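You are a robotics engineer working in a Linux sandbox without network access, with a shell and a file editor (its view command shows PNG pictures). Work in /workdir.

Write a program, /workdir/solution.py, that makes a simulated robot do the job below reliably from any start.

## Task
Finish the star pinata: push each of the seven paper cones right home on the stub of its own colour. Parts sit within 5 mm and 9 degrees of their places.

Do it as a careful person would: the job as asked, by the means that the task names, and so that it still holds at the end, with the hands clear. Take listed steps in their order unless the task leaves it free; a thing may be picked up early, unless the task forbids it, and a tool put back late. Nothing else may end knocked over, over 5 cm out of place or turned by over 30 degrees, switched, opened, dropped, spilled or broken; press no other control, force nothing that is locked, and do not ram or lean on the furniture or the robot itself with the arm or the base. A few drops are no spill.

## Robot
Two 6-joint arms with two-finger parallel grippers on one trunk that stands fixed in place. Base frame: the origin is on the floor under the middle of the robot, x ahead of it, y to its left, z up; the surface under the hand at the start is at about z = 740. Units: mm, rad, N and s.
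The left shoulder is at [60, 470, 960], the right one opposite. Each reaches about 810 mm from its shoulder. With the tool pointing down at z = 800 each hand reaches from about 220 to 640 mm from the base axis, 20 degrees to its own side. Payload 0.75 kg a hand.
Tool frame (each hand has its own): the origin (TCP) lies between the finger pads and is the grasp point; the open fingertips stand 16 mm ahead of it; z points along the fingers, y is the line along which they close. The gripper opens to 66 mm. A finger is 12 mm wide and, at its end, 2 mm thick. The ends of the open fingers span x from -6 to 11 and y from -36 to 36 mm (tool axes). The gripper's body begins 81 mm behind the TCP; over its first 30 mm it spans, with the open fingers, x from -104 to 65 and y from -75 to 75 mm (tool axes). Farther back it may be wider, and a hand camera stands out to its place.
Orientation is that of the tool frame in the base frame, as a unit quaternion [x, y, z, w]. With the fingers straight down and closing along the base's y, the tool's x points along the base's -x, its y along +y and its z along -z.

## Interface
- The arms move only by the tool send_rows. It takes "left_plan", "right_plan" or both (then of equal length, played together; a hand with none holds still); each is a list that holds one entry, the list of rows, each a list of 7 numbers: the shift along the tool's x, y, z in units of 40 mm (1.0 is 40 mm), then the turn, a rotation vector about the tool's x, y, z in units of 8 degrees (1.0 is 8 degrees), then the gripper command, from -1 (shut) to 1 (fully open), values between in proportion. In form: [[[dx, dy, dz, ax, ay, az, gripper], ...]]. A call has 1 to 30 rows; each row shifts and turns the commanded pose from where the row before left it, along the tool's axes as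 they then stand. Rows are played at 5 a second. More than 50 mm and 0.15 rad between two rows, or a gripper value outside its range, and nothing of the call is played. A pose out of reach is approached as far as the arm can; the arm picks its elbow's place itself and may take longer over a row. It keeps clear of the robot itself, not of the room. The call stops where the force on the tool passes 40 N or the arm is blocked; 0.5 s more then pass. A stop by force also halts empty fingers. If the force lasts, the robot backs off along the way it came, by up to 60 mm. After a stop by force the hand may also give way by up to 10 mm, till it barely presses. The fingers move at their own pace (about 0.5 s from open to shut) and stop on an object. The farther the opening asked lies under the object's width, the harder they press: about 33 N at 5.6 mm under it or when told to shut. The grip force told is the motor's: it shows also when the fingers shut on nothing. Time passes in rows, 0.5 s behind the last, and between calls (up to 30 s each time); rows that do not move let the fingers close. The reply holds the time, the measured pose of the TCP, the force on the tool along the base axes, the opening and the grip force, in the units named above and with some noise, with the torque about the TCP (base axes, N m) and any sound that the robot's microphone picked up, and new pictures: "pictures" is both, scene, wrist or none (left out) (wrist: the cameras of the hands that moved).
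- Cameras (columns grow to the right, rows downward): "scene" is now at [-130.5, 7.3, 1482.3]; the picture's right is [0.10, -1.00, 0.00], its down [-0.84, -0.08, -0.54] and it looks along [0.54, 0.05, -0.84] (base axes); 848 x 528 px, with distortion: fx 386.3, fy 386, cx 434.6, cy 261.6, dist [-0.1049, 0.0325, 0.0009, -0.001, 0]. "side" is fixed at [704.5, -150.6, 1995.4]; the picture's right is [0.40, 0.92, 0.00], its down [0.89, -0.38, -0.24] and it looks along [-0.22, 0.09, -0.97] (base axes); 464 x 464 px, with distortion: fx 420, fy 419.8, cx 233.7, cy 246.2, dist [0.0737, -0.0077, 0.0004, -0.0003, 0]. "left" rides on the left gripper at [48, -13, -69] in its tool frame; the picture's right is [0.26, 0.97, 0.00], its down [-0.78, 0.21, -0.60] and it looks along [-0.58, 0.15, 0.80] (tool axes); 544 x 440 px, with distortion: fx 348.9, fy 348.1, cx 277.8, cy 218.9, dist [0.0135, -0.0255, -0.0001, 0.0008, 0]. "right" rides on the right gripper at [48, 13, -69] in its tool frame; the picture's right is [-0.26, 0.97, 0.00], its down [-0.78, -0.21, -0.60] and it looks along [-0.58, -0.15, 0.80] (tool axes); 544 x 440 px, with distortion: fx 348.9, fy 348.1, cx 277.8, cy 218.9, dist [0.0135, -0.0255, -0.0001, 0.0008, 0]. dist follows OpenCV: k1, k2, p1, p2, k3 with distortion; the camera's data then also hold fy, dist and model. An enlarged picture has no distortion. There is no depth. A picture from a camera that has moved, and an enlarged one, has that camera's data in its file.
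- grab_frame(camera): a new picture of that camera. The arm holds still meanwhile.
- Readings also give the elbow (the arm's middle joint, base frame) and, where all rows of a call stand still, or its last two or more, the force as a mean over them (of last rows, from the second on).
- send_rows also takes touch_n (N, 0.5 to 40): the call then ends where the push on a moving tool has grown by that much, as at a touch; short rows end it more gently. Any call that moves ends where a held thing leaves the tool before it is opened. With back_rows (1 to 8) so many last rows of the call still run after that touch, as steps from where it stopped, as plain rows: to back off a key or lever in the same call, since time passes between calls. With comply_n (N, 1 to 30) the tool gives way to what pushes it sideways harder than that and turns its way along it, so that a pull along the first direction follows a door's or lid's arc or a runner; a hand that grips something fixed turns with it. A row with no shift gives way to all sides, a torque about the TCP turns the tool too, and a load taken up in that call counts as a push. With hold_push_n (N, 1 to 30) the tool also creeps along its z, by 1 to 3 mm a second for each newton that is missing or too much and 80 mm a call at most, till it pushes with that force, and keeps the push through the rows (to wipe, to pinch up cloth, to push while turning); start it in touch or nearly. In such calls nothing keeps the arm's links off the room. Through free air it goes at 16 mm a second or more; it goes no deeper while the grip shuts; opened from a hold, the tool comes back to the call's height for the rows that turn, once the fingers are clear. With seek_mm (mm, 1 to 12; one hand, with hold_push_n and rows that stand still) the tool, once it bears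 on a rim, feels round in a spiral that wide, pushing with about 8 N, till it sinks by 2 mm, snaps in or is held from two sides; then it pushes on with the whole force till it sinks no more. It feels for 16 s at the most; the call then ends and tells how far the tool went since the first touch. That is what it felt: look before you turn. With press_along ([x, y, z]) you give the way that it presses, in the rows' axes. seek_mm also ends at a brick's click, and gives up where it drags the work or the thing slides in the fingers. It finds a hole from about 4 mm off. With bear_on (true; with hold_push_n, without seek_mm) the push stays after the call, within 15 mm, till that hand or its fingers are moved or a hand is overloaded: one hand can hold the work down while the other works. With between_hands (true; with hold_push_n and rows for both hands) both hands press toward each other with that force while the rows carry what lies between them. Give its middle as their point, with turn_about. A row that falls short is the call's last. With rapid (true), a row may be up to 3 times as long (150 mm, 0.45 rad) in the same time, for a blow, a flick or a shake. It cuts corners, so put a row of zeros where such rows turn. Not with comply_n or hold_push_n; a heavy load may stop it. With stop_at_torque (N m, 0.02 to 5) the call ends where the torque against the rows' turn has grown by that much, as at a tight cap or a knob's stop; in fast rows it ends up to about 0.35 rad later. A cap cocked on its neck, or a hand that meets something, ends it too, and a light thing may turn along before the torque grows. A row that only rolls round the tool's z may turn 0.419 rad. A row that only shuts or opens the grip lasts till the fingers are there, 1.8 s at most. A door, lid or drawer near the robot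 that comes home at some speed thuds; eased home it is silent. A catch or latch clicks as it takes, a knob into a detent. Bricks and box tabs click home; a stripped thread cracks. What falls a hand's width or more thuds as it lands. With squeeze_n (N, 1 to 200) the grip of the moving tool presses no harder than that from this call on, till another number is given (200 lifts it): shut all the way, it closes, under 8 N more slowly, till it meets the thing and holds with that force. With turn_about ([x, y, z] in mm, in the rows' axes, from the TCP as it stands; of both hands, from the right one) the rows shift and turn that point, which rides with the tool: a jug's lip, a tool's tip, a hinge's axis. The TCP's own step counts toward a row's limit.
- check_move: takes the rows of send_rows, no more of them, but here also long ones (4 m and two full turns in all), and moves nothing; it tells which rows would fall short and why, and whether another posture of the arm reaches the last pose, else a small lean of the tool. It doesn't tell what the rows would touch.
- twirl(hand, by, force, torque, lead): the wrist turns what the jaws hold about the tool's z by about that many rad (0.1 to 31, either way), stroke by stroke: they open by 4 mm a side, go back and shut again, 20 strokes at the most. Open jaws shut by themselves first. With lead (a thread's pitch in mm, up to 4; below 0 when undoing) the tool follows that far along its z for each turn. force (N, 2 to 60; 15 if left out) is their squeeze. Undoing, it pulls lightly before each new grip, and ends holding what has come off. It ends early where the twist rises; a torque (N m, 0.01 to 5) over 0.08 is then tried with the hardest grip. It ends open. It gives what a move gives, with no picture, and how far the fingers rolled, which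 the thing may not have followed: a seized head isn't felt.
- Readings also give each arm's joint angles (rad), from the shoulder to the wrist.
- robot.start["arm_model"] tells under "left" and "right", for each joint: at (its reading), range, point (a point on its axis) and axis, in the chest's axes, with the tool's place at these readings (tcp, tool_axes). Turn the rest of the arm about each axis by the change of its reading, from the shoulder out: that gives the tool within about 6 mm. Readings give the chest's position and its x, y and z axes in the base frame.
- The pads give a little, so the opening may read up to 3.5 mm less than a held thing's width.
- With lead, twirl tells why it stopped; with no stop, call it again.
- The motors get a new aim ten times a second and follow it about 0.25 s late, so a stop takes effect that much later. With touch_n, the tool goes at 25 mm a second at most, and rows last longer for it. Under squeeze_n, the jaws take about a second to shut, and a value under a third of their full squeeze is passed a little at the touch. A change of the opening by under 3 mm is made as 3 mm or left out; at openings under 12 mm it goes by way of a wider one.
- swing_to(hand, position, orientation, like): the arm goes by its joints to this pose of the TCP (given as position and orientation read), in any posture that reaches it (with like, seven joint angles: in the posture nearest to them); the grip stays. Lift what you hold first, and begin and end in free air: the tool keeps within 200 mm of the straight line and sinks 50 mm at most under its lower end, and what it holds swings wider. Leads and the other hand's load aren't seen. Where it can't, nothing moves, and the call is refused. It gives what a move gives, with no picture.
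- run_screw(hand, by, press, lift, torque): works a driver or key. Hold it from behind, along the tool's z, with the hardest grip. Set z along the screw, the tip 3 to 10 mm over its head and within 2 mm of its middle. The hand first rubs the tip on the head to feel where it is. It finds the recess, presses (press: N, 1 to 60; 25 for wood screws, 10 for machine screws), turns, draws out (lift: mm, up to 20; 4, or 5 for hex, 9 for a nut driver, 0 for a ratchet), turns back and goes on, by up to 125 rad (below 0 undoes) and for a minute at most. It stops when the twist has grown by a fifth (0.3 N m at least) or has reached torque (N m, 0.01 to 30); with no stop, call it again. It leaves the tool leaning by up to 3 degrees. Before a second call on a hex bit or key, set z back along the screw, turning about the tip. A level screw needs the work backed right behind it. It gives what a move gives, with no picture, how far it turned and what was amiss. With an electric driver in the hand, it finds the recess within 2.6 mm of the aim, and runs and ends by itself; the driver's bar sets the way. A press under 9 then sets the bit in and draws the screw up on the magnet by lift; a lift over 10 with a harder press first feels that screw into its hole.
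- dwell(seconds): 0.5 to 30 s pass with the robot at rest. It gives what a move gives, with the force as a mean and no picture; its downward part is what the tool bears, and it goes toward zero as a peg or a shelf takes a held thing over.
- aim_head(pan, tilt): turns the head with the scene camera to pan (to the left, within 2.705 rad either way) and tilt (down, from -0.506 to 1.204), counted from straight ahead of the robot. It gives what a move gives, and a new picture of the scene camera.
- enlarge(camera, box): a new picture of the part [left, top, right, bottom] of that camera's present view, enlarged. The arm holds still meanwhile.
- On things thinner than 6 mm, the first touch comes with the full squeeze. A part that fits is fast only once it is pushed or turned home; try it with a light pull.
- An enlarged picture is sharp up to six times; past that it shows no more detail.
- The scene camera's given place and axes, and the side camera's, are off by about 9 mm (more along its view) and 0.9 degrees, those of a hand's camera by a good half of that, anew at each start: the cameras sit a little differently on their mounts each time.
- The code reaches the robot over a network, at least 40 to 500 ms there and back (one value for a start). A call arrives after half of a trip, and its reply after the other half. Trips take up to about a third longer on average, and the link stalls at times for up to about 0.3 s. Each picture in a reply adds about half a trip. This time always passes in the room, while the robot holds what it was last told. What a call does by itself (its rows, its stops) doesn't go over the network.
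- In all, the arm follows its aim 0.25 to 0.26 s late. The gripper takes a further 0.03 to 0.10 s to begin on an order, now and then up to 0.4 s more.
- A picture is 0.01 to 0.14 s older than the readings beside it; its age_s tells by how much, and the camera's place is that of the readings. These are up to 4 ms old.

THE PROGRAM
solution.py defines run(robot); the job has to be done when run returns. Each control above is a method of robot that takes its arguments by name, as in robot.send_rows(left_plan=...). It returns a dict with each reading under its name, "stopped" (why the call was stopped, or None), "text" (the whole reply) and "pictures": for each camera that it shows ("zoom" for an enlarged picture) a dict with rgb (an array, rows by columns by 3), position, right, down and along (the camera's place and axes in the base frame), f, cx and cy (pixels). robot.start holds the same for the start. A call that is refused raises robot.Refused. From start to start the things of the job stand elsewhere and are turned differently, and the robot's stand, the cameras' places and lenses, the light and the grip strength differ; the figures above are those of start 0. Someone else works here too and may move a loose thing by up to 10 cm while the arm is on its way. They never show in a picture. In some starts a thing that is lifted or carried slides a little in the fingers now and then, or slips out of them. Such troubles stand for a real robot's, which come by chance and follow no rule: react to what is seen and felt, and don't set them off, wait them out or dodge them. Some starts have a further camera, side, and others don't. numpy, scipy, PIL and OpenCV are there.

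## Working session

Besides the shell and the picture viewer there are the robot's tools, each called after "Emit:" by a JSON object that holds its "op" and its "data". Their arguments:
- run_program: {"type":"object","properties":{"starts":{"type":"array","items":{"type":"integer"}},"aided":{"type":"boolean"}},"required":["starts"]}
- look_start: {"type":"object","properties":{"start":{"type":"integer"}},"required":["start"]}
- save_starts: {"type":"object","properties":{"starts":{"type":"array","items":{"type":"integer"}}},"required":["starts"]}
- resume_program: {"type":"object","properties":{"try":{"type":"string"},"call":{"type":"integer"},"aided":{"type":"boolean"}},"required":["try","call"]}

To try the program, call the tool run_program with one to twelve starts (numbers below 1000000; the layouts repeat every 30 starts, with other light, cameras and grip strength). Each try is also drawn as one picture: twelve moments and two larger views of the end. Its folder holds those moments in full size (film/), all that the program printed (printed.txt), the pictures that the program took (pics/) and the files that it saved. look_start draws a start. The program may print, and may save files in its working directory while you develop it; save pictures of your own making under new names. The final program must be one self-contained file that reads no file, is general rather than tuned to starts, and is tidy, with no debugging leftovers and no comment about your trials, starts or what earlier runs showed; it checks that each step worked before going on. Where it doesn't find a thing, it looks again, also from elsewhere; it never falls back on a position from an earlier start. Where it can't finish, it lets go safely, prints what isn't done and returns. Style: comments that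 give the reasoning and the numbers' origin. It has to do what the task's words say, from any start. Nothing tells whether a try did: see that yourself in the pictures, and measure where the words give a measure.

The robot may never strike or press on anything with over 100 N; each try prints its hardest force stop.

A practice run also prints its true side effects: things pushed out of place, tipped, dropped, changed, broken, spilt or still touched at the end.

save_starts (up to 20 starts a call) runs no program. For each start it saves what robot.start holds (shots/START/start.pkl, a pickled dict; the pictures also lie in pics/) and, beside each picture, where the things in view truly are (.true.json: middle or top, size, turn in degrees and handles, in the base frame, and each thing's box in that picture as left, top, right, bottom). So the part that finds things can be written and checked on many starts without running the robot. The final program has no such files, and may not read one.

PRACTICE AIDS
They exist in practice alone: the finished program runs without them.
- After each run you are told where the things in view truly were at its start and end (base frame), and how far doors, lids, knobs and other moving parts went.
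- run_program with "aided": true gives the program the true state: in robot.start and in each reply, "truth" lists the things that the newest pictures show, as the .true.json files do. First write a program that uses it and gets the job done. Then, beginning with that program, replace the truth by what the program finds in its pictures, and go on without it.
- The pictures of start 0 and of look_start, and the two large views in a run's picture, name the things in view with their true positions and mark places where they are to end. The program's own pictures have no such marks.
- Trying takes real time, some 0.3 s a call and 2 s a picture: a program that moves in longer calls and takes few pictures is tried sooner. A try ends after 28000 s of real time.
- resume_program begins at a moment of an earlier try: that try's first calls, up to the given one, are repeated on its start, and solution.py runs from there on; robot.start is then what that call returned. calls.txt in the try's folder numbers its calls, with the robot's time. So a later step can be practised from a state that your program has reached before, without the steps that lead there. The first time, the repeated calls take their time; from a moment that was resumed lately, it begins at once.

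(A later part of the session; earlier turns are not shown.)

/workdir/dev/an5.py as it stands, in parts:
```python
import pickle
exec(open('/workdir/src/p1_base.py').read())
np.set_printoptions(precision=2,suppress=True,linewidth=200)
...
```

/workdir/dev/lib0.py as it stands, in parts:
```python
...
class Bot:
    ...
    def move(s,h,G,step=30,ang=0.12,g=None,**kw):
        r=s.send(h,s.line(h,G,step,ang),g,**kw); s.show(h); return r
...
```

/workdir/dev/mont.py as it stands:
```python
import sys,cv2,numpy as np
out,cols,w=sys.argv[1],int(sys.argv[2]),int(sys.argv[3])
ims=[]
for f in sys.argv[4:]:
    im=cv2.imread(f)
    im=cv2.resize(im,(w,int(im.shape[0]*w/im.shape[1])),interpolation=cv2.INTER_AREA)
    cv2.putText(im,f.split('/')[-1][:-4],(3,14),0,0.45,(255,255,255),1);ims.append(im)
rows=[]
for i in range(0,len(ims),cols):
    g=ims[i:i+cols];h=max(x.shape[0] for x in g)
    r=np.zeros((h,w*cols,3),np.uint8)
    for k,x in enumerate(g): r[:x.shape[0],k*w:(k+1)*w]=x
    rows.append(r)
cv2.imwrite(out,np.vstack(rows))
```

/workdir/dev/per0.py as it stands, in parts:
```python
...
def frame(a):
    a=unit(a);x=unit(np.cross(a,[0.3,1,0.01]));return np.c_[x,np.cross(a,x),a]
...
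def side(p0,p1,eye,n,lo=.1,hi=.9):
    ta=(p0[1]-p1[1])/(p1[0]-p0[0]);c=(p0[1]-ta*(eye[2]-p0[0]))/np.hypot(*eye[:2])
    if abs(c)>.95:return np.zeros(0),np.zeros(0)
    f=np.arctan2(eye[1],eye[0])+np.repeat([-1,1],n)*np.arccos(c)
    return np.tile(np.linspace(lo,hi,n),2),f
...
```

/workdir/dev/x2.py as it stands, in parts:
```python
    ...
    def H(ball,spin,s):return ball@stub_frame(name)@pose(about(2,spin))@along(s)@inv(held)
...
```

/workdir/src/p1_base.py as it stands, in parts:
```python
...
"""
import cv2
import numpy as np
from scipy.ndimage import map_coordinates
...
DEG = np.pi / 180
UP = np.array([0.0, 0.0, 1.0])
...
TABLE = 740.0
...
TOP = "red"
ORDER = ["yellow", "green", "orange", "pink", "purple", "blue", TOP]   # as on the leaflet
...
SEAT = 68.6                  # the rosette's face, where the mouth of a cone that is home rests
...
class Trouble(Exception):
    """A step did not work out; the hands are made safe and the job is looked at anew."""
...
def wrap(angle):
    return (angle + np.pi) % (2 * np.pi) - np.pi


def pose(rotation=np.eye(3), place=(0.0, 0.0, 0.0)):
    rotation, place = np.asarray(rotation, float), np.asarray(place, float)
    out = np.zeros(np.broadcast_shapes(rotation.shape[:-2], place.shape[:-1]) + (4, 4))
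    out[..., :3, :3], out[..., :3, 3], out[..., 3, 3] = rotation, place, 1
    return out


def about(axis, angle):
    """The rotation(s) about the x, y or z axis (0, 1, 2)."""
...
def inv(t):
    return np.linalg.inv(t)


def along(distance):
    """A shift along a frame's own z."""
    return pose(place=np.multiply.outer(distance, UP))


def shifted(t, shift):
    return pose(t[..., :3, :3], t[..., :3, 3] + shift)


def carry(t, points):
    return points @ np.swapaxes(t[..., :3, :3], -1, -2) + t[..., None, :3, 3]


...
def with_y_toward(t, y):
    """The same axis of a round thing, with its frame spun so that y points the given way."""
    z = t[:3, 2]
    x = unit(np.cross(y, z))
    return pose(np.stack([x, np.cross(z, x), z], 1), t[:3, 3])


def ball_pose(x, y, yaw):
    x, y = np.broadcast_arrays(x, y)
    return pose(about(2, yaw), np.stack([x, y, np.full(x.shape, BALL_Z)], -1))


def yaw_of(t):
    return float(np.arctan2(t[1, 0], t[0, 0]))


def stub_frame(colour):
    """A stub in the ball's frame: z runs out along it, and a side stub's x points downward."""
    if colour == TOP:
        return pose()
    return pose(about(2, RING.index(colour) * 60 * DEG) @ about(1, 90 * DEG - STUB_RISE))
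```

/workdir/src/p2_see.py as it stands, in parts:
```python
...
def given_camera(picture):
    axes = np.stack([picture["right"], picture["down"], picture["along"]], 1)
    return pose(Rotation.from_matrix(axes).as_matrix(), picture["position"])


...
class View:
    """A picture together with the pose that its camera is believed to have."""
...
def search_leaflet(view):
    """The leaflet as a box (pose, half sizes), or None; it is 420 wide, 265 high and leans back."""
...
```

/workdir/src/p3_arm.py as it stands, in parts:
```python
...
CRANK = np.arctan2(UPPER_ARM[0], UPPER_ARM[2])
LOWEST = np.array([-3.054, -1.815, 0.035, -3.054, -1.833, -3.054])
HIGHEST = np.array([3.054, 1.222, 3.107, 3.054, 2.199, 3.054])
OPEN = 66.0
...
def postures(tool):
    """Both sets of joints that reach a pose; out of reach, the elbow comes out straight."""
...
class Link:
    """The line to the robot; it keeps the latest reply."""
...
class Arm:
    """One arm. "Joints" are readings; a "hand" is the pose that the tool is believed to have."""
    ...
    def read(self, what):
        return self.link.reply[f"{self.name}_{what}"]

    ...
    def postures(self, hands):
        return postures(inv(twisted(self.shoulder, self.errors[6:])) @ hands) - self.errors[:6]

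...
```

Emit:
{"op": "run_program", "data": {"starts": [3], "aided": true}}

```text
start 3: the program ran to its end; ended at 369 s after 177 calls; force stops 0; side effects: none; picture: runs/013_start3/film.png
truly, at the start (base frame, mm): pinata ball middle [407.0, 12.0, 849.0], turned 63.0 degrees; paper cone middle [376.0, -346.0, 801.0], turned -88.0 degrees; paper cone middle [330.0, 452.0, 801.0], turned 9.0 degrees; paper cone middle [371.0, -235.0, 801.0], turned 174.0 degrees; paper cone middle [540.0, -192.0, 801.0], turned -136.0 degrees; paper cone middle [267.0, 273.0, 801.0], turned -39.0 degrees; paper cone middle [366.0, 301.0, 801.0], turned -163.0 degrees; paper cone middle [269.0, 190.0, 801.0], turned -144.0 degrees
truly, at the end (base frame, mm): pinata ball middle [407.0, 13.0, 849.0], turned 61.0 degrees; paper cone middle [376.0, -346.0, 801.0], turned -88.0 degrees; paper cone middle [330.0, 452.0, 801.0], turned 9.0 degrees; paper cone middle [371.0, -235.0, 801.0], turned 174.0 degrees; paper cone middle [348.0, -96.0, 904.0], turned -21.0 degrees; paper cone middle [267.0, 273.0, 801.0], turned -39.0 degrees; paper cone middle [366.0, 301.0, 801.0], turned -163.0 degrees; paper cone middle [406.0, 13.0, 988.0], turned -59.0 degrees
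.4, -4.4] gap 42.5 10.3 []
held 0.43157894736842106 [0.4 1.4 1.2] [ 1.5  2.7 -1.7]
best 20.0 20.0 [-0.7  0.5  1.4 -1.   0.9  1.5]
held 0.6559139784946236 [ 0.6  1.5 -0.7] [-0.1  0.9  0.1]
ball 0.7204301075268817 [ 0.8 -0.9  1.2] [ 0.3 -0.5 -0.5]
   cone in stub [ -3.3  -0.5 128.5] [-1.2 -2.7 57.2]
s115 t304.1 left p [403.8  12.1 992.9] err [-1.4  0.5 -3. ] [0.4 0.6 0.1] bias [ 0.2 -1.1  0.6 -0.6 -0.2  0.4] F [0.6, -0.7, -3.1] gap 42.2 10.0 []
held 0.6129032258064516 [ 0.7  1.4 -0.8] [-0.   0.8  0. ]
ball 0.4406779661016949 [ 0.2  0.4 -0.3] [ 0.  -0.2 -0.1]
   cone in stub [ -0.1  -1.  113.1] [-0.1  0.7 57.3]
aim 95 read [-0.5 -0.5 95.8] F [-0.7  1.2  3.5] 42.2 []
aim 80 read [ 1.   0.1 83.5] F [1.6 2.1 3.2] 42.5 []
aim 72 read [ 1.6  0.1 77.2] F [1.5 3.6 3.8] 42.9 []
aim 66 read [ 1.7  0.2 72.1] F [2.  3.1 3.8] 42.9 []
aim 60 read [ 1.5 -0.1 68.4] F [-1.  -2.5  9.1] 42.9 []
      truth ball [407.0, 13.0, 849.0] 61.0 0 red (array([-0.9, -0.5,  0.4]), 0)
aim 54 read [ 1.9  0.4 64.3] F [-0.5 -1.8 10.1] 42.9 []
aim 48 read [ 2.1  1.7 63.9] F [-2.7 -1.  12.9] 42.9 []
      truth ball [407.0, 13.0, 848.0] 61.0 0 red (array([-0.5,  0.9, -1.6]), 0)
aim 42 read [ 2.3  2.1 63.1] F [-3.  -6.2 17.3] 42.9 []
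aim 36 read [ 3.4  3.  63.4] F [-4.2 -8.9 20.6] 42.9 []
      truth ball [407.0, 13.0, 848.0] 61.0 0 red (array([ 0.4,  1.4, -1.6]), 0)
aim 30 read [ 5.2  4.4 63. ] F [-5.3 -8.2 26.4] 42.9 []
      truth ball [407.0, 11.0, 849.0] 62.0 1 red (array([ 0.8,  2.7, -1.6]), 1)
aim 50 read [ 3.7  2.2 63.8] F [ 1.2 -1.8  6.3] 42.9 []
aim 65 read [ 2.4 -0.1 66.2] F [ 2.7  3.3 -2.9] 42.9 []
aim 75 read [ 1.7 -2.3 68. ] F [ 2.7  3.3 -5.9] 42.9 []
      truth ball [406.0, 14.0, 850.0] 61.0 1 red (array([ 0. , -0. ,  3.4]), 2)
aim 85 read [ 1.5 -2.6 77.4] F [ 2.   5.  -6.5] 42.9 []
      truth ball [406.0, 14.0, 850.0] 61.0 1 red (array([ 0.5, -0.9, 12.4]), 2)
aim 70 read [ 3.2  0.  75.8] F [2.8 4.  3.2] 42.9 []
aim 60 read [ 3.   0.1 65.6] F [1.6 2.3 2.4] 42.9 []
      truth ball [407.0, 13.0, 849.0] 61.0 0 red (array([ 0.5, -0.9,  0.4]), 0)
aim 65 read [ 2.9 -0.1 65.9] F [ 3.4  3.2 -1.9] 42.9 []
open t342.6 left p [404.8  11.3 946. ] err [-0.8 -0.9  0.4] [0.3 0.3 0. ] bias [ 0.2 -0.6  0.2 -0.2  0.1  0.1] F [1.4, -1.5, -0.9] gap 59.9 0.0 []
      truth ball [407.0, 13.0, 849.0] 61.0 0 red (array([ 0.5, -0.9,  0.4]), 0)
      truth ball [407.0, 13.0, 849.0] 61.0 0 red (array([ 0.5, -0.9,  0.4]), 0)
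      truth ball [407.0, 13.0, 849.0] 61.0 0 red (array([ 0.5, -0.9,  0.4]), 0)
```

```bash
cd /workdir && d=$(ls -d runs/* | tail -1); cut -c1-180 $d/printed.txt | sed -n 17,130p; python3 dev/mont.py pics/m.png 3 544 $d/{b0,b1}.jpg $d/pics/*zoom.png 
```

```text
cone 0.5142857142857142 [-0.  -0.5  0. ] [ 0.5 -0.   0. ]
grip t56.0 right p [ 538.1 -191.8  760.7] err [ 1.1 -0.4 -0.6] [-0.3 -0.1 -0. ] bias [-0.2 -0.2 -0.7 -1.2  0.1  0.4] F [-4.7, -1.0, 2.3] gap 42.2 9.8 []
lift t58.7 right p [ 539.3 -193.5  905.3] err [ 1.2 -1.8 -5.4] [-0.4  0.4 -0. ] bias [-0.2 -0.2 -0.7 -1.2  0.1  0.4] F [3.2, 0.9, -3.4] gap 42.2 9.6 []
held 0.5825242718446602 [-0.5 -1.1 -0.3] [-0.1 -0.3  0.1]
best 13.931462269094801 -20.0 [ 0.8  0.4  1.7 -2.6 -0.9 -0.4]
held 0.6470588235294118 [-0.8 -1.3 -0. ] [-0.1 -3.1  0.1]
ball 0.8785046728971962 [-3.7 -1.1 -1. ] [-0.1 -0.  -0. ]
   cone in stub [ -0.7   3.1 127.6] [-2.6  1.  57.2]
s115 t73.1 right p [ 346.5 -102.1  907.4] err [-0.5 -0.3 -0.6] [-0.2 -0.1 -0. ] bias [ 0.1 -0.2  0.2 -0.3  0.3  0.3] F [-1.2, -0.8, 2.0] gap 42.2 9.4 []
held 0.5882352941176471 [-0.8 -1.3  0.1] [-0.1 -3.1  0.1]
ball 0.7863247863247863 [-0.2  0.2  0.2] [ 0.1 -0.   0.1]
   cone in stub [  1.3  -0.9 115.2] [-0.2 -0.2 57.3]
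aim 95 read [ 1.2 -0.9 96.7] F [ 1.7 -1.7  5.1] 42.2 []
aim 80 read [ 0.8 -1.  81.1] F [ 2.  -1.4  5.5] 42.2 []
aim 72 read [ 0.6 -0.8 72.4] F [ 1.1 -2.4  5.2] 42.2 []
aim 66 read [ 0.4 -0.4 68.7] F [ 0.3 -1.1 12.2] 42.2 []
aim 63 read [-0.  -0.  66.1] F [-0.  -2.1 13. ] 42.2 []
      truth ball [408.0, 14.0, 849.0] 63.0 0 orange (array([-0.1,  0.5,  0.2]), 68)
aim 65 read [ 0.8  0.2 65.5] F [-1.3  2.  -5.2] 42.2 []
open t87.1 right p [367.6 -61.5 888.5] err [-0.4 -1.1 -0.8] [-0.3  0.3  0.4] bias [ 0.1 -0.1 -0.1 -0.3  0.   0.1] F [2.2, 0.7, -0.6] gap 60.3 0.0 []
      truth ball [408.0, 14.0, 849.0] 63.0 0 orange (array([1.2, 0.9, 0.6]), 68)
      truth ball [408.0, 14.0, 849.0] 63.0 0 orange (array([1.2, 0.9, 0.6]), 68)
      truth ball [408.0, 14.0, 849.0] 63.0 0 orange (array([1.2, 0.9, 0.6]), 68)
best -47.97019094481095 14.999999999999998 [ 1.   1.1  0.2 -0.1  2.1  2.7] [ 1.   1.1  0.2 -0.3  1.6  1. ]
ball 0.7107843137254902 [1.6 2.8 0.7] [ 0.1 -0.   0. ]
go t147.5 right p [359.  -52.8 958.7] err [-1.1 -0.3 -4.1] [-0.6  0.2  0. ] bias [ 0.1  1.8 -3.5 -0.6  3.2 -0.5] F [-0.5, -0.8, -4.2] gap 65.9 0.0 []
ball 0.96875 [-0.6 -0.6 -0.2] [ 0.1 -0.   0.1]
go t164.9 right p [365.2 -52.2 918. ] err [ -3.8  -4.7 -14.3] [-2.5  2.  -0.3] bias [ 0.1  3.2 -3.5 -0.5  3.4 -0.7] F [1.3, 0.3, 1.1] gap 65.9 0.0 []
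grip t168.0 right p [367.8 -51.8 928. ] err [-1.2 -4.3 -4.3] [-1.7  0.7 -0.6] bias [ 0.1  3.2 -3.5 -0.5  3.4 -0.7] F [1.0, 1.4, 9.4] gap 0.0 25.7 []
      truth ball [405.0, 12.0, 849.0] 61.0 0 orange (array([3.6, 0.3, 1.2]), 69)
up t174.7 right p [366.5 -52.6 929.2] err [-1.7 -4.  -8.1] [-1.8  1.2 -0.2] bias [ 0.1  3.2 -3.5 -0.5  3.4 -0.7] F [1.5, 2.6, 2.6] gap 0.0 25.7 []
up t177.0 right p [366.6 -50.9 930. ] err [-1.6 -2.3 -7.3] [-1.2  1.1 -0.2] bias [ 0.1  2.5 -3.5 -0.4  2.6 -0.6] F [1.2, -0.7, -0.8] gap 0.0 26.0 []
up t179.3 right p [367.2 -49.  929.9] err [-1.1 -0.4 -7.4] [-0.9  0.5  0.2] bias [ 0.2  1.9 -3.5 -0.6  2.1 -0.7] F [-0.7, 0.5, -3.1] gap 0.0 25.5 []
up t181.7 right p [367.7 -48.  935.1] err [-0.5  0.6 -2.2] [-0.   0.1 -0.1] bias [ 0.1  1.3 -3.5 -0.5  2.  -0.6] F [-0.6, -1.1, -3.6] gap 0.0 26.2 []
up t184.0 right p [365.9 -52.2 931. ] err [-2.4 -3.6 -6.3] [-1.7  1.  -0. ] bias [ 0.1  1.9 -3.5 -0.7  2.8 -0.9] F [-0.5, -2.3, -0.8] gap 0.0 25.7 []
up t186.3 right p [364.8 -52.7 932. ] err [-3.4 -4.1 -5.3] [-1.7  1.3  0. ] bias [ 0.1  2.3 -3.5 -0.6  3.1 -0.9] F [4.1, 3.4, 2.6] gap 0.0 25.8 []
up t188.7 right p [364.6 -53.7 929.6] err [-3.6 -5.1 -7.7] [-2.3  1.3  0.1] bias [ 0.   3.3 -3.5 -0.8  3.5 -1. ] F [3.1, 4.3, 7.1] gap 0.0 25.8 []
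      truth ball [406.0, 12.0, 849.0] 60.0 0 orange (array([3. , 0.7, 2.5]), 69)
mv t193.5 right p [383.  -46.4 924.2] err [ -6.1  -3.5 -13.5] [-2.7  1.7  0.1] bias [ 0.   3.3 -3.5 -0.8  3.5 -1. ] F [-0.1, -1.0, 2.3] gap 0.0 25.9 []
      truth ball [406.0, 12.0, 849.0] 61.0 0 orange (array([ 1.1, -0.7,  0.4]), 68)
mv t198.3 right p [409.2 -36.5 932.8] err [-4.1 -7.1 -7.4] [-2.5  1.4 -0.7] bias [ 0.   3.3 -3.5 -0.8  3.5 -1. ] F [-3.9, -4.8, 6.6] gap 0.0 25.2 []
      truth ball [407.0, 14.0, 849.0] 61.0 0 orange (array([ 5. , -0.1,  2.1]), 73)
mv t202.9 right p [439.2 -19.9 933.5] err [  0.9  -8.1 -10.2] [-2.   1.2 -1.1] bias [ 0.   3.3 -3.5 -0.8  3.5 -1. ] F [-0.9, -2.9, -1.3] gap 0.0 25.7 []
      truth ball [407.0, 13.0, 849.0] 61.0 0 orange (array([3.6, 0.3, 1.2]), 72)
mv t207.1 right p [459.3  -0.2 933. ] err [ -2.3  -5.2 -14. ] [-2.2  1.3 -0.5] bias [ 0.   3.3 -3.5 -0.8  3.5 -1. ] F [-1.5, -2.0, -1.8] gap 0.0 26.6 []
      truth ball [407.0, 13.0, 849.0] 61.0 0 orange (array([3.9, 0.8, 2. ]), 72)
down t211.1 right p [462.1   6.8 938. ] err [-0.4  0.5 -3.7] [ 0.5  0.2 -0. ] bias [ 0.  0. -0. -0.  0. -0.] F [-0.2, 1.5, 1.2] gap 0.0 25.7 []
down t221.9 right p [459.7   2.7 926.7] err [ -2.9  -3.6 -15. ] [-2.1  1.3 -0. ] bias [ 0.1  2.9 -3.5 -0.5  3.  -1.1] F [0.5, -0.9, 1.9] gap 0.0 25.7 []
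      truth ball [407.0, 13.0, 849.0] 61.0 0 orange (array([3.9, 0.8, 2. ]), 72)
view 5.555127143859863 0.5828220858895705 [-0.3 -2.1  1.7] [-1.2  0.4 -0.1]
errors [-0.1  0.2 -0.2  0.8  0.7 -0.2] [-0.3 -1.   0.9] [ 0.1 -0.1 -0. ]
view 0 0.6053571428571428 [ 0.3  4.2 -2.7] [0.7 0.5 0.2]
errors [-0.4  0.2 -0.4  1.5  0.9 -0.9] [-0.1 -1.2 -0.5] [-0.   0.  -0.1]
view 0 0.5918367346938775 [-0.1  0.2 -0.5] [ 0.3 -0.1 -0.1]
errors [-0.4  0.2 -0.4  1.5  0.8 -0.8] [-0.3 -1.5 -0.6] [-0.1  0.  -0. ]
best 10.446637428203672 180.0 [-0.7  0.8  1.6 -0.5  1.4  2.7]
hover t258.5 left p [345.3 188.  908.9] err [ 0.7 -2.  -2.4] [0.3 0.3 0.1] bias [0. 0. 0. 0. 0. 0.] F [2.0, -0.8, 0.9] gap 65.9 0.1 []
cone 0.788135593220339 [-1.6 -1.6 -0.5] [ 0.  -0.9 -0. ]
go t265.1 left p [323.2 187.  790.1] err [ 0.2 -1.4 -0.6] [-0.   0.  -0.1] bias [0. 0. 0. 0. 0. 0.] F [0.8, -0.7, 1.5] gap 65.9 0.1 []
cone 0.7131147540983607 [-3.3 -0.4 -1.2] [-1.2 -1.8  0. ]
go t268.5 left p [289.4 187.6 773.3] err [-0.2 -0.4 -1.2] [ 0.1 -0.   0. ] bias [ 0.1 -0.7  0.4 -0.1 -0.3  0.1] F [5.2, -4.5, -3.9] gap 65.9 0.1 []
cone 0.5172413793103449 [1.7 0.3 1.4] [-0.8 -1.   0. ]
go t276.4 left p [266.6 188.2 760.2] err [ 0.3 -0.  -0.8] [-0.  -0.   0.2] bias [ 0.1 -0.3  0.3 -0.1 -0.2  0.1] F [-3.2, 2.4, 1.0] gap 65.9 0.0 []
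cone 0.5268817204301075 [ 0.5 -0.2  0.7] [-0.2  0.5 -0. ]
grip t280.6 left p [267.  187.1 762.3] err [ 0.7 -1.1  1.3] [-0.2  0.3  0.2] bias [ 0.1 -0.3  0.3 -0.1 -0.2  0.1] F [-2.3, 2.1, 0.8] gap 42.5 10.1 []
lift t283.5 left p [266.5 187.5 908.1] err [-0.6  0.4 -4.2] [0.2 0.4 0.1] bias [ 0.1 -0.3  0.3 -0.1 -0.2  0.1] F [-0.3, -0.4, -4.4] gap 42.5 10.3 []
held 0.43157894736842106 [0.4 1.4 1.2] [ 1.5  2.7 -1.7]
best 20.0 20.0 [-0.7  0.5  1.4 -1.   0.9  1.5]
held 0.6559139784946236 [ 0.6  1.5 -0.7] [-0.1  0.9  0.1]
ball 0.7204301075268817 [ 0.8 -0.9  1.2] [ 0.3 -0.5 -0.5]
   cone in stub [ -3.3  -0.5 128.5] [-1.2 -2.7 57.2]
s115 t304.1 left p [403.8  12.1 992.9] err [-1.4  0.5 -3. ] [0.4 0.6 0.1] bias [ 0.2 -1.1  0.6 -0.6 -0.2  0.4] F [0.6, -0.7, -3.1] gap 42.2 10.0 []
held 0.6129032258064516 [ 0.7  1.4 -0.8] [-0.   0.8  0. ]
ball 0.4406779661016949 [ 0.2  0.4 -0.3] [ 0.  -0.2 -0.1]
   cone in stub [ -0.1  -1.  113.1] [-0.1  0.7 57.3]
aim 95 read [-0.5 -0.5 95.8] F [-0.7  1.2  3.5] 42.2 []
aim 80 read [ 1.   0.1 83.5] F [1.6 2.1 3.2] 42.5 []
aim 72 read [ 1.6  0.1 77.2] F [1.5 3.6 3.8] 42.9 []
aim 66 read [ 1.7  0.2 72.1] F [2.  3.1 3.8] 42.9 []
aim 60 read [ 1.5 -0.1 68.4] F [-1.  -2.5  9.1] 42.9 []
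      truth ball [407.0, 13.0, 849.0] 61.0 0 red (array([-0.9, -0.5,  0.4]), 0)
aim 54 read [ 1.9  0.4 64.3] F [-0.5 -1.8 10.1] 42.9 []
aim 48 read [ 2.1  1.7 63.9] F [-2.7 -1.  12.9] 42.9 []
      truth ball [407.0, 13.0, 848.0] 61.0 0 red (array([-0.5,  0.9, -1.6]), 0)
aim 42 read [ 2.3  2.1 63.1] F [-3.  -6.2 17.3] 42.9 []
aim 36 read [ 3.4  3.  63.4] F [-4.2 -8.9 20.6] 42.9 []
      truth ball [407.0, 13.0, 848.0] 61.0 0 red (array([ 0.4,  1.4, -1.6]), 0)
aim 30 read [ 5.2  4.4 63. ] F [-5.3 -8.2 26.4] 42.9 []
      truth ball [407.0, 11.0, 849.0] 62.0 1 red (array([ 0.8,  2.7, -1.6]), 1)
aim 50 read [ 3.7  2.2 63.8] F [ 1.2 -1.8  6.3] 42.9 []
aim 65 read [ 2.4 -0.1 66.2] F [ 2.7  3.3 -2.9] 42.9 []
aim 75 read [ 1.7 -2.3 68. ] F [ 2.7  3.3 -5.9] 42.9 []
      truth ball [406.0, 14.0, 850.0] 61.0 1 red (array([ 0. , -0. ,  3.4]), 2)
aim 85 read [ 1.5 -2.6 77.4] F [ 2.   5.  -6.5] 42.9 []
      truth ball [406.0, 14.0, 850.0] 61.0 1 red (array([ 0.5, -0.9, 12.4]), 2)
aim 70 read [ 3.2  0.  75.8] F [2.8 4.  3.2] 42.9 []
aim 60 read [ 3.   0.1 65.6] F [1.6 2.3 2.4] 42.9 []
      truth ball [407.0, 13.0, 849.0] 61.0 0 red (array([ 0.5, -0.9,  0.4]), 0)
aim 65 read [ 2.9 -0.1 65.9] F [ 3.4  3.2 -1.9] 42.9 []
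open t342.6 left p [404.8  11.3 946. ] err [-0.8 -0.9  0.4] [0.3 0.3 0. ] bias [ 0.2 -0.6  0.2 -0.2  0.1  0.1] F [1.4, -1.5, -0.9] gap 59.9 0.0 []
      truth ball [407.0, 13.0, 849.0] 61.0 0 red (array([ 0.5, -0.9,  0.4]), 0)
      truth ball [407.0, 13.0, 849.0] 61.0 0 red (array([ 0.5, -0.9,  0.4]), 0)
      truth ball [407.0, 13.0, 849.0] 61.0 0 red (array([ 0.5, -0.9,  0.4]), 0)
```

View /workdir/pics/m.png

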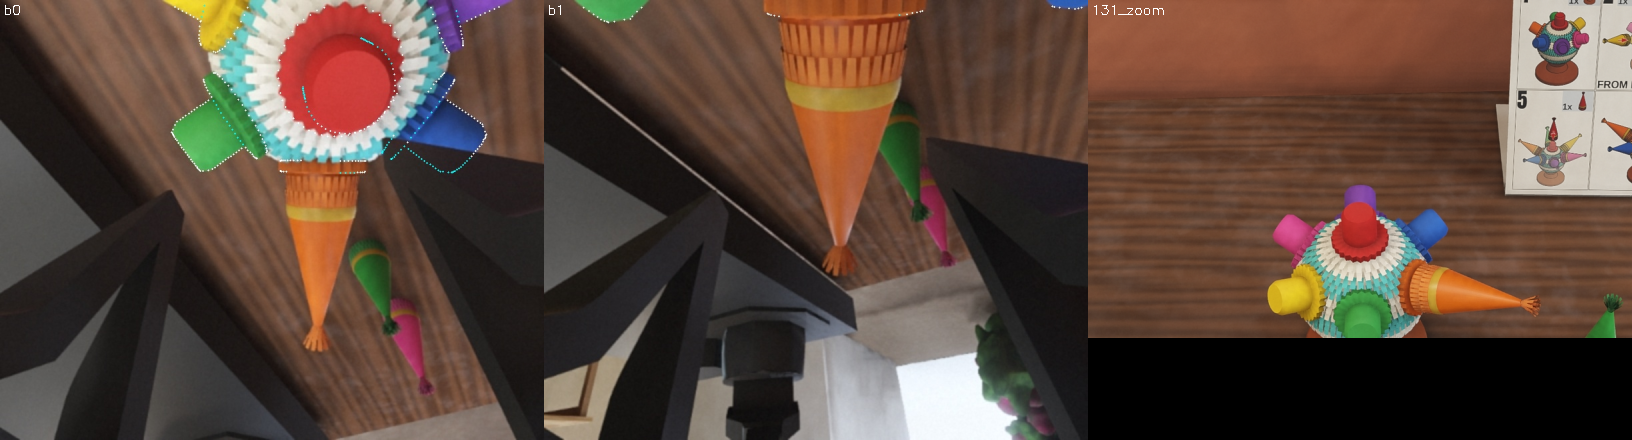

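```bash
cd /workdir
cat > src/p4_plan.py <<'EOF'
# ------------------------------------------------------------------------------------------------
# Room to move. Arms and things are strings of beads: rows of x, y, z and radius.
# ------------------------------------------------------------------------------------------------
# One finger (y counts from its pad), then the gripper's rail, its two cameras and its motor.
FINGER_BEADS = np.array([[3.5, 1, 10, 7], [3.5, 4, -5, 9], [3.5, 6, -22, 13], [-6.5, 9, -42, 12],
                         [13.5, 9, -42, 12], [-12.5, 11, -64, 13], [19.5, 11, -64, 13]])
GRIPPER_BEADS = np.array([[0, y, -100, 31] for y in (-54, -18, 18, 54)] + [
    [-79, 0, -107, 28], [-45, 0, -120, 20], [53, -10, -77, 17], [53, 10, -77, 17],
    [0, 0, -140, 35], [0, 0, -175, 34], [0, 0, -200, 36]])
CONE_BEADS = np.array([[0, 0, s, r] for s, r in
                       ((11, 24), (32, 21), (55, 16), (75, 11), (93, 8), (112, 12))])
CORE_BEAD = np.array([[0, 0, 0, 70]])
STUB_BEAD = np.array([[0, 0, 86, 19]])
FOOT_BEADS = np.array([[*about(2, k * 45 * DEG)[:2, 0] * 48, -108, 20] for k in range(8)])
BASE_BEADS = np.array([[60, y, 880, 70] for y in (-470, 470)])
DECK_EDGE, DECK_TOP = 178.0, 833.0      # the platform that the arms are mounted on


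def placed(frame, beads):
    points = carry(frame, beads[:, :3])
    return np.concatenate([points, np.broadcast_to(beads[:, 3:], points.shape[:-1] + (1,))], -1)


def arm_beads(arm, joints, opening, load=None):
    """`load` are the beads of a held thing, in the tool's frame."""
    elbow, wrist, hand = arm.frames(joints)
    finger = FINGER_BEADS + [0, opening / 2, 0, 0]
    beads = [finger, finger * [1, -1, 1, 1], GRIPPER_BEADS] + ([] if load is None else [load])
    shoulder = arm.shoulder[:3, 3]
    limbs = np.stack([shoulder + (elbow - shoulder) * k for k in (0.6, 0.8)]
                     + [elbow + (wrist - elbow) * k / 6 for k in range(6)], -2)
    limbs = np.concatenate([limbs, np.full(limbs.shape[:-1] + (1,), 42.0)], -1)
    return np.concatenate([placed(hand, np.vstack(beads)), limbs], -2)


class Room:
    """What has to be kept clear of."""

    def __init__(self, beads, leaflet):
        self.beads = np.vstack([BASE_BEADS] + beads)
        self.leaflet = leaflet

    def clearance(self, beads):
        """The least gap between each string of beads and all but the table (mm)."""
        points, radii = beads[..., :3], beads[..., 3]
        x, y, z = np.moveaxis(points, -1, 0)
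        others = cdist(points.reshape(-1, 3), self.beads[:, :3]) - self.beads[:, 3]
        gaps = [others.min(1).reshape(radii.shape), np.maximum(x - DECK_EDGE, z - DECK_TOP),
                np.maximum(740 - np.abs(y), z - 1000)]      # other furniture stands at the sides
        if self.leaflet is not None:
            box, half = self.leaflet
            outside = np.maximum(np.abs((points - box[:3, 3]) @ box[:3, :3]) - half, 0)
            gaps.append(np.linalg.norm(outside, axis=-1))
        return (np.min(gaps, 0) - radii).min(-1)


def over_table(beads):
    return (beads[..., 2] - beads[..., 3]).min(-1) - TABLE


class Layout:
    """Where the things are believed to be."""

    def __init__(self, ball=None, loose=(), seated=(), leaflet=None):
        self.ball = ball
        self.loose = dict(loose)         # cones on the table
        self.seated = dict(seated)       # cones on the ball, each in its stub's frame
        self.leaflet = leaflet

    def copy(self, ball=None):
        return Layout(self.ball if ball is None else ball, self.loose, self.seated, self.leaflet)

    def cone(self, colour):
        if colour in self.seated:
            return self.ball @ stub_frame(colour) @ self.seated[colour]
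        return self.loose[colour]

    def star_beads(self, spare=None):
        """The ball with its cones, in its own frame; without the stub that a hand works at."""
        beads = [FOOT_BEADS] + ([CORE_BEAD] if spare is None else [])
        for colour in ORDER:
            if colour != spare:
                beads.append(placed(stub_frame(colour), STUB_BEAD) if colour not in self.seated else
                             placed(stub_frame(colour) @ self.seated[colour], CONE_BEADS))
        return np.vstack(beads)

    def room(self, cone=None, stub=None, star=True, more=()):
        """All things but the loose cone or the stub that a hand works at."""
        beads = [placed(c, CONE_BEADS) for colour, c in self.loose.items() if colour != cone]
        if star and self.ball is not None:
            beads.append(placed(self.ball, self.star_beads(stub)))
        return Room(beads + list(more), self.leaflet)


def reach_left(joints):
    """How far a posture is from the joints' limits and from a straight elbow, in mm's worth."""
    return np.min([100 * (np.minimum(joints - LOWEST, HIGHEST - joints).min(-1) - 0.05),
                   60 * (joints[..., 2] - CRANK - 0.25), 100 * (2.05 - np.abs(joints[..., 4]))], 0)


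def rate(arm, hands, room, opening=OPEN, load=None):
    """Marks ways of moving, each a series of nearby poses, in both postures of the wrist.

    A pose's mark is its clearance or the reach left, whichever is less. Fine work is also kept
    away from a straight wrist, where small moves spin the forearm. Gives joints and marks.
    """
    joints = arm.postures(hands)
    marks = np.minimum(reach_left(joints), 100 * (np.abs(joints[..., 4]) - 0.1))
    marks[..., 1:][np.abs(np.diff(joints, axis=-2)).max(-1) > 0.7] = -99
    worth = np.minimum.accumulate(marks, -1) > 0
    marks[worth] = np.minimum(marks[worth], room.clearance(arm_beads(arm, joints[worth], opening, load)))
    return joints, marks


def route(arm, goal, room):
    """Corners of a short and roomy way for the joints, from where they are to a goal."""
    start, dice = arm.goal, np.random.default_rng(0)
    load = None if arm.held is None else placed(arm.held, CONE_BEADS)
    best = (np.inf, None)
    for attempt in range(400):
        # Corners lie near the straight way, with the shoulder raised; later ones stray farther.
        corners = start + np.sort(dice.uniform(-0.3, 1.3, 2)).clip(0, 1)[:, None] * (goal - start)
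        if attempt:
            spread = np.array([0.2, 0.1, 0.25, 0.4, 0.4, 0.4]) * min(attempt / 60, 2)
            corners += dice.normal(size=(2, 6)) * spread
            corners[:, 1] -= dice.uniform(0, 0.6)
            if reach_left(corners).min() < 0:
                continue
        corners = np.vstack([start, corners, goal])
        # Each joint counts by the length that it swings, in mm.
        levers = np.array([450, 450, 400, 150, 200, 120])
        path = np.vstack([np.linspace(a, b, int(np.linalg.norm((b - a) * levers) / 15) + 2)
                          for a, b in zip(corners, corners[1:])])
        gone = np.r_[0, np.cumsum(np.linalg.norm(np.diff(path, axis=0) * levers, axis=1))]
        beads = arm_beads(arm, path, arm.read("finger_gap"), load)
        gaps = np.minimum(room.clearance(beads), over_table(beads))
        # On its way an arm trails by up to 20 mm. Only near the ends may there be less room.
        wanted = np.minimum(np.minimum(gaps[0] + gone / 5, gaps[-1] + (gone[-1] - gone) / 5) - 3, 35)
        if not attempt and (gaps > wanted).all():
            return [goal]
        cost = gone[-1] + (np.maximum(40 - gaps, 0) ** 2).sum() / 2
        if (gaps > np.minimum(wanted, 15) - 3).all() and cost < best[0]:
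            best = (cost, list(corners[1:]))
        if attempt >= 50 and best[1]:
            break
    if best[1] is None:
        raise Trouble(f"there is no free way for the {arm.name} arm")
    return best[1]


# ------------------------------------------------------------------------------------------------
# Plans. A hand on a round thing is `frame @ grip`: the frame is the thing's, spun about its axis,
# and the hand leans in from the frame's -x side.
# ------------------------------------------------------------------------------------------------
def grip_at(place, slant, depth):
    """The fingers' middle plane (x = 3.5 in the tool's frame) through a place on the axis."""
    return along(place) @ pose(about(1, np.pi - slant * DEG)) @ pose(place=[-3.5, 0, -depth])


# On a cone's collar. At 47 degrees the tassel just clears the gripper's body and the hand's camera
# the table, and that camera looks past the cone's mouth at the stub. Over a lying cone the body
# needs 10 degrees more.
CONE_GRIP = grip_at(16, 47, 4)
LYING_GRIP = grip_at(16, 57, 4)
BALL_GRIPS = [grip_at(91, lean, 0) for lean in (10, 25, 40)]    # the fingertips just over the rosette
APPROACH = np.array([-55.0, 0.0, 30.0])     # from here the hand's camera sees the place of the grip
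LIFT = 150.0                                # a lifted cone clears the standing ones
STAND_OFF = 128.0                           # along a stub: its tip is in view, 27 mm from the cone
GOOD, LEAST = 14.0, 3.0                     # marks that are wanted, and that will do at need

Plan = namedtuple("Plan", "mark arm frame grip joints")


def spun(frame, degrees):
    return frame @ pose(about(2, np.asarray(degrees) * DEG))


def drawn_back(frame, share):
    return frame @ pose(place=share * APPROACH)


def upright(cone):
    return cone[2, 2] > 0.7


def best_plan(arm, frames, grip, joints, marks):
    """Of ways that have room enough, the one with the least twisted wrist."""
    worst = marks.min(-1)
    liking = (np.minimum(worst, 24) + np.minimum(reach_left(joints).min(-1), 50) / 10
              - np.abs(joints[..., 0, 3]) - np.abs(joints[..., 0, 5]) / 2)
    wrist, way = np.unravel_index(np.argmax(np.where(worst > LEAST, liking + 99, worst)), worst.shape)
    return Plan(worst[wrist, way], arm, frames[way], grip, joints[wrist, way, 0])


def plan_take(arm, layout, colour):
    """How to take a cone from the table and lift it."""
    cone = layout.loose[colour]
    if upright(cone):
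        frames, grip = spun(cone, np.arange(0, 360, 10)), CONE_GRIP
    else:
        frames, grip = with_y_toward(cone, np.cross(UP, cone[:3, 2]))[None], LYING_GRIP
    ways = ([drawn_back(frames, share) for share in (1, 0.5)]
            + [shifted(frames, share * LIFT * UP) for share in (0, 0.33, 0.67, 1)])
    return best_plan(arm, frames, grip, *rate(arm, np.stack(ways, 1) @ grip, layout.room(cone=colour),
                                              load=placed(inv(grip), CONE_BEADS)))


def plan_put(arm, layout, colour, grip=CONE_GRIP):
    """How to push a cone on its stub and leave it there. The frame is that of the seat."""
    spins = np.arange(0, 360, 10) if colour == TOP else np.arange(-70, 71, 10)
    frames = spun(layout.ball @ stub_frame(colour) @ along(SEAT), spins)
    ways = ([frames @ along(share * (STAND_OFF - SEAT)) for share in (1, 0.5, 0)]
            + [drawn_back(frames, share) for share in (0.5, 1)])
    return best_plan(arm, frames, grip, *rate(arm, np.stack(ways, 1) @ grip, layout.room(colour, colour)))


def plan_cone(arms, layout, colour, least):
    """The best way to take a cone that also lets it be put on; None if its mark is too low."""
    plans = []
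    for arm in arms:
        if np.linalg.norm(layout.loose[colour][:2, 3] - arm.shoulder[:2, 3]) > 800:
            continue
        put = plan_put(arm, layout, colour, CONE_GRIP if upright(layout.loose[colour]) else LYING_GRIP)
        if put.mark >= least:
            take = plan_take(arm, layout, colour)
            plans.append(take._replace(mark=min(take.mark, put.mark)))
    return max((plan for plan in plans if plan.mark >= least), key=lambda plan: plan.mark, default=None)


def turn_to(start, end, way):
    """The turn from one ball pose to another: the shorter one (way 0) or the longer one (1)."""
    short = wrap(yaw_of(end) - yaw_of(start))
    return short - way * np.copysign(2 * np.pi, short)


def ball_path(start, end, angle, count=24):
    share = np.linspace(0, 1, count + 1)
    x, y = (start[:2, 3] + np.outer(share, end[:2, 3] - start[:2, 3])).T
    return ball_pose(x, y, yaw_of(start) + share * angle)


def plan_stroke(arms, layout, target):
    """The grip on the top stub that brings the ball farthest toward a target.

    Gives the plan and the ball's poses on the way, or None.
    """
    path = ball_path(layout.ball, target, turn_to(layout.ball, target, 0))
    around = layout.room(star=False)
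    gaps = around.clearance(placed(path, layout.star_beads()))
    if gaps.min() < min(GOOD, gaps[0] - 1):
        return None
    best = (0, None)
    for arm, grip in product(arms, BALL_GRIPS):
        frames = spun(layout.ball, np.arange(0, 360, 15))
        carried = path @ (inv(layout.ball) @ frames)[:, None]
        ways = np.concatenate([drawn_back(frames, 1)[:, None], drawn_back(frames, 0.5)[:, None], carried], 1)
        joints, marks = rate(arm, ways @ grip, around)
        # Wherever the stroke ends, the hand has to be able to draw back.
        marks[..., 2:] = np.minimum(marks[..., 2:], rate(arm, drawn_back(carried, 1) @ grip, around)[1])
        for wrist, way in np.ndindex(marks.shape[:2]):
            count = int((np.minimum.accumulate(marks[wrist, way]) > 8).sum())
            worth = count + marks[wrist, way, :count].min(initial=30) / 31
            if count > 4 and worth > best[0]:
                best = (worth, (Plan(0, arm, frames[way], grip, joints[wrist, way, 0]), path[:count - 2]))
    return best[1]


def streak(arms, layout, order, least):
    """The marks of the cones that can be put on, one after another, with the ball left as it is."""
    layout, marks = layout.copy(), []
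    for colour in order:
        plan = plan_cone(arms, layout, colour, least)
        if plan is None:
            break
        marks.append(min(plan.mark, 24))
        del layout.loose[colour]
        layout.seated[colour] = along(SEAT)
    return marks


def plan_ball(arms, layout, order, spots, least):
    """The pose for the ball in which most of the next cones can be put on, or None.

    Cones sit loosely on their stubs, so the ball is best handled early and seldom.
    """
    here = layout.ball[:2, 3]
    feet = np.array([cone[:2, 3] for cone in layout.loose.values()])
    around = layout.room(star=False)
    # Both arms reach best 370 mm ahead of the middle; the star's points reach out 190 mm.
    crowding = np.maximum(190 - cdist(spots, feet), 0).sum(1)
    places = []
    for spot in spots[np.argsort(np.linalg.norm(spots - [370, 0], axis=1) + crowding)]:
        path = ball_path(layout.ball, ball_pose(*spot, 0), 0)
        gaps = around.clearance(placed(path, layout.star_beads()))
        if gaps.min() > min(GOOD + 4, gaps[0] - 1) and all(np.linalg.norm(spot - p) > 45 for p in places):
            places.append(spot)
        if len(places) == 6:
            break
    options = []
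    for place, yaw in product([here] + places, np.arange(0, 360, 15) * DEG):
        target = ball_pose(*place, yaw)
        marks = streak(arms, layout.copy(target), order, least)
        if marks:
            effort = abs(turn_to(layout.ball, target, 0)) + 3 * (place is not here)
            options.append((30 * len(marks) + min(marks) + np.mean(marks) / 2 - effort, len(options), target))
    for _, _, target in sorted(options, reverse=True)[:12]:
        if plan_stroke(arms, layout, target):
            return target
    return None


EOF
python3 - <<'EOF'
s=open('/workdir/src/p1_base.py').read()
s=s.replace("import cv2\n","from collections import namedtuple\nfrom itertools import product\n\nimport cv2\n")
s=s.replace('''def stub_frame(colour):''','''@cache
def stub_frame(colour):''').replace("from itertools","from functools import cache\nfrom itertools")
open('/workdir/src/p1_base.py','w').write(s)
EOF
cat > dev/t_plan.py <<'EOF'
import sys,pickle,json,time,glob
exec(''.join(open(f).read() for f in sorted(glob.glob('/workdir/src/p[1-4]*.py'))))
from scipy.spatial import ConvexHull
np.set_printoptions(precision=0,suppress=True,linewidth=200)
names='pink yellow green orange blue purple red'.split()
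class R: pass
def load(s):
    r=R();r.start=pickle.load(open(f'/workdir/shots/{s}/start.pkl','rb'));link=Link(r);arms=[Arm(link,'left'),Arm(link,'right')]
    T=json.load(open(f'/workdir/shots/{s}/pics/000_side.true.json' if 'side' in r.start['pictures'] else f'/workdir/shots/{s}/pics/000_scene.true.json'))['things']
    C=[t for t in T if t['name']=='paper cone'];tb=T[0]
    if len(C)<7:return None,None
    p=r.start['pictures']['scene']
    return arms,Layout(ball_pose(*tb['centre'][:2],(tb['yaw']+180)*DEG),{n:pose(place=t['centre'][:2]+[TABLE]) for n,t in zip(names,C)},leaflet=search_leaflet(View(p,given_camera(p))))
def spots_of(lay):
    P=np.array([c[:2,3] for c in lay.loose.values()]+[lay.ball[:2,3]-[40,0]]);H=ConvexHull(np.vstack([P,P+[150,0]])).equations
    g=np.mgrid[290:620:20.,-260:261:20.].reshape(2,-1).T
    return g[((g-[30,0])@H[:,:2].T+H[:,2]).max(1)<0]
if __name__=='__main__':
  for s in map(int,sys.argv[1:]):
    arms,lay=load(s)
    if not arms:print(s,'skip');continue
    spots=spots_of(lay);t0=time.time();o=f'{s} ball {lay.ball[:2,3]}'
    for it in range(20):
        order=[c for c in ORDER if c in lay.loose]
        if not order:break
        p=plan_cone(arms,lay,order[0],GOOD) if it else None
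        if p:
            o+=f' {order[0][:2]}{p.arm.name[0].upper()}{p.mark:.0f}';del lay.loose[order[0]];lay.seated[order[0]]=along(SEAT);continue
        tg=plan_ball(arms,lay,order,spots,GOOD+3)
        if tg is None:
            o+=f' STUCK {order[0]} '+str([round(plan_take(a,lay,order[0]).mark) for a in arms]);break
        o+=f' | {tg[:2,3]} {yaw_of(tg)/DEG:.0f} ('
        for k in range(5):
            st=plan_stroke(arms,lay,tg)
            if st is None:o+='X';break
            o+=st[0].arm.name[0];lay.ball=st[1][-1]
            if len(st[1])==25:break
        o+=')'
    print(o,f'{time.time()-t0:.0f}s',flush=True)
EOF
export OMP_NUM_THREADS=1; (python3 dev/t_plan.py $(seq 0 2 29) > /tmp/a.txt 2>&1 & python3 dev/t_plan.py $(seq 1 2 29) > /tmp/b.txt 2>&1; wait); cat /tmp/a.txt /tmp/b.txt
```

```text
0 ball [594.  38.] | [410.   0.] -30 (ll) yeL22 grR23 orR21 piR25 puL21 blL19 | [ 410. -120.] -30 (r) reL27 5s
2 ball [504.  33.] | [390.   0.] -30 (l) yeL25 grR23 orR25 piR25 puL20 blL19 reL28 2s
4 ball [448. -98.] | [448. -98.] 180 (r) yeL25 grR25 STUCK orange [-26, 14] 3s
6 ball [497. -11.] | [450.  40.] -45 (l) yeL25 grR25 orR24 | [450.  40.] 15 (l) piR25 puL25 blL19 reL26 4s
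8 ball [490.  16.] | [390. -60.] -30 (l) yeL25 grR23 orR19 piR25 puL23 blL17 reL26 3s
10 ball [ 542. -119.] | [410. -80.] -60 (r) yeL25 grR24 orR25 piR25 puL25 | [410. -80.] 30 (r) blL19 reL21 4s
12 ball [ 532. -101.] | [350. -60.] -30 (r) yeL25 grR22 orR25 piR25 puL23 blL19 reL28 3s
14 ball [ 477. -239.] | [ 390. -100.] -45 (r) yeL25 grR25 orR25 piR25 puL25 | [ 410. -160.] 15 (r) blL19 | [410. 100.] 30 (r) reR19 5s
16 ball [ 442. -130.] | [ 470. -100.] -60 (r) yeL27 grR25 orR25 piR25 puL25 | [ 410. -120.] 0 (r) blL19 reL25 4s
18 ball [475. -48.] | [430.   0.] -30 (r) yeL18 grR23 orR17 piR25 puL23 blL17 STUCK red [8, -27] 3s
20 ball [ 538. -164.] | [ 410. -140.] 165 (r) yeL25 grR25 orR25 piR25 STUCK purple [9, -26] 3s
22 ball [526. -68.] | [450. -80.] -45 (r) yeL25 grR23 orR25 piR25 STUCK purple [9, -27] 3s
24 ball [417. -20.] | [417. -20.] -45 (rl) yeL25 grR25 orR25 piR24 STUCK purple [7, -27] 3s
26 ball [548. -43.] | [370. -80.] -60 (r) yeL25 grR25 orR20 piR25 puL25 | [490. -60.] 105 (rr) blR19 reL28 4s
28 ball [402. -72.] | [370.   0.] -30 (l) yeL25 grR23 orR25 piR25 puL23 blL17 STUCK red [-3, -10] 4s
1 ball [ 519. -100.] | [370.   0.] -30 (rl) yeL25 grR23 orR25 piR25 puL23 blL19 reL27 3s
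3 ball [407.  12.] | [407.  12.] -30 (l) yeL25 grR21 orR19 piR25 puL23 blL19 reL28 3s
5 ball [ 522. -178.] | [ 390. -100.] -45 (r) yeL25 grR23 orR25 piR25 puL20 | [ 390. -160.] 15 (r) blL19 | [ 390. -120.] 30 (r) reL24 5s
7 ball [389.  -3.] | [389.  -3.] -30 (l) yeL29 grR23 orR25 piR25 puL23 blL19 reL26 3s
9 ball [ 419. -162.] | [410. -60.] -45 (r) yeL25 grR25 orR25 piR25 puL25 | [ 410. -120.] 45 (r) blL19 reL26 4s
11 ball [532. -91.] | [ 470. -100.] -60 (r) yeL28 grR25 orR25 piR25 puL24 | [ 530. -120.] 30 (r) blL19 | [510.  20.] 30 (r) reL29 4s
13 ball [500. -42.] | [390.  20.] -30 (r) yeL25 grR23 orR25 piR25 puL23 blL19 STUCK red [13, -27] 4s
15 ball [472. -76.] STUCK yellow [16, -27] 1s
17 ball [ 661. -105.] STUCK yellow [31, 13] 1s
19 ball [ 537. -116.] | [ 490. -100.] -45 (r) yeL29 grR23 orR25 piR25 puL25 | [550.  40.] -165 (rl) blR19 reL26 4s
21 ball [328. -30.] | [450.   0.] -150 (l) yeL25 grR25 orR22 | [450.   0.] 60 (ll) piR25 puL22 blL19 reL24 5s
23 ball [541. -51.] | [430.   0.] -30 (rl) yeL29 grR23 orR17 piR25 puL14 | [530.  20.] 0 (l) blL19 reL30 3s
25 ball [ 452. -149.] | [ 452. -149.] -45 (r) yeL22 grR23 orR21 piR25 puL25 | [450. -60.] -15 (r) blL19 reL25 4s
27 ball [ 408. -135.] | [410. -40.] -30 (r) yeL25 grR23 orR24 piR25 puL22 blL17 | [ 410. -100.] -60 (l) reL27 4s
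29 ball [424. -21.] | [424. -21.] -45 (l) yeL25 grR25 orR25 piR25 puL17 | [424. -21.] -15 (l) blL19 STUCK red [-4, -27] 6s
```

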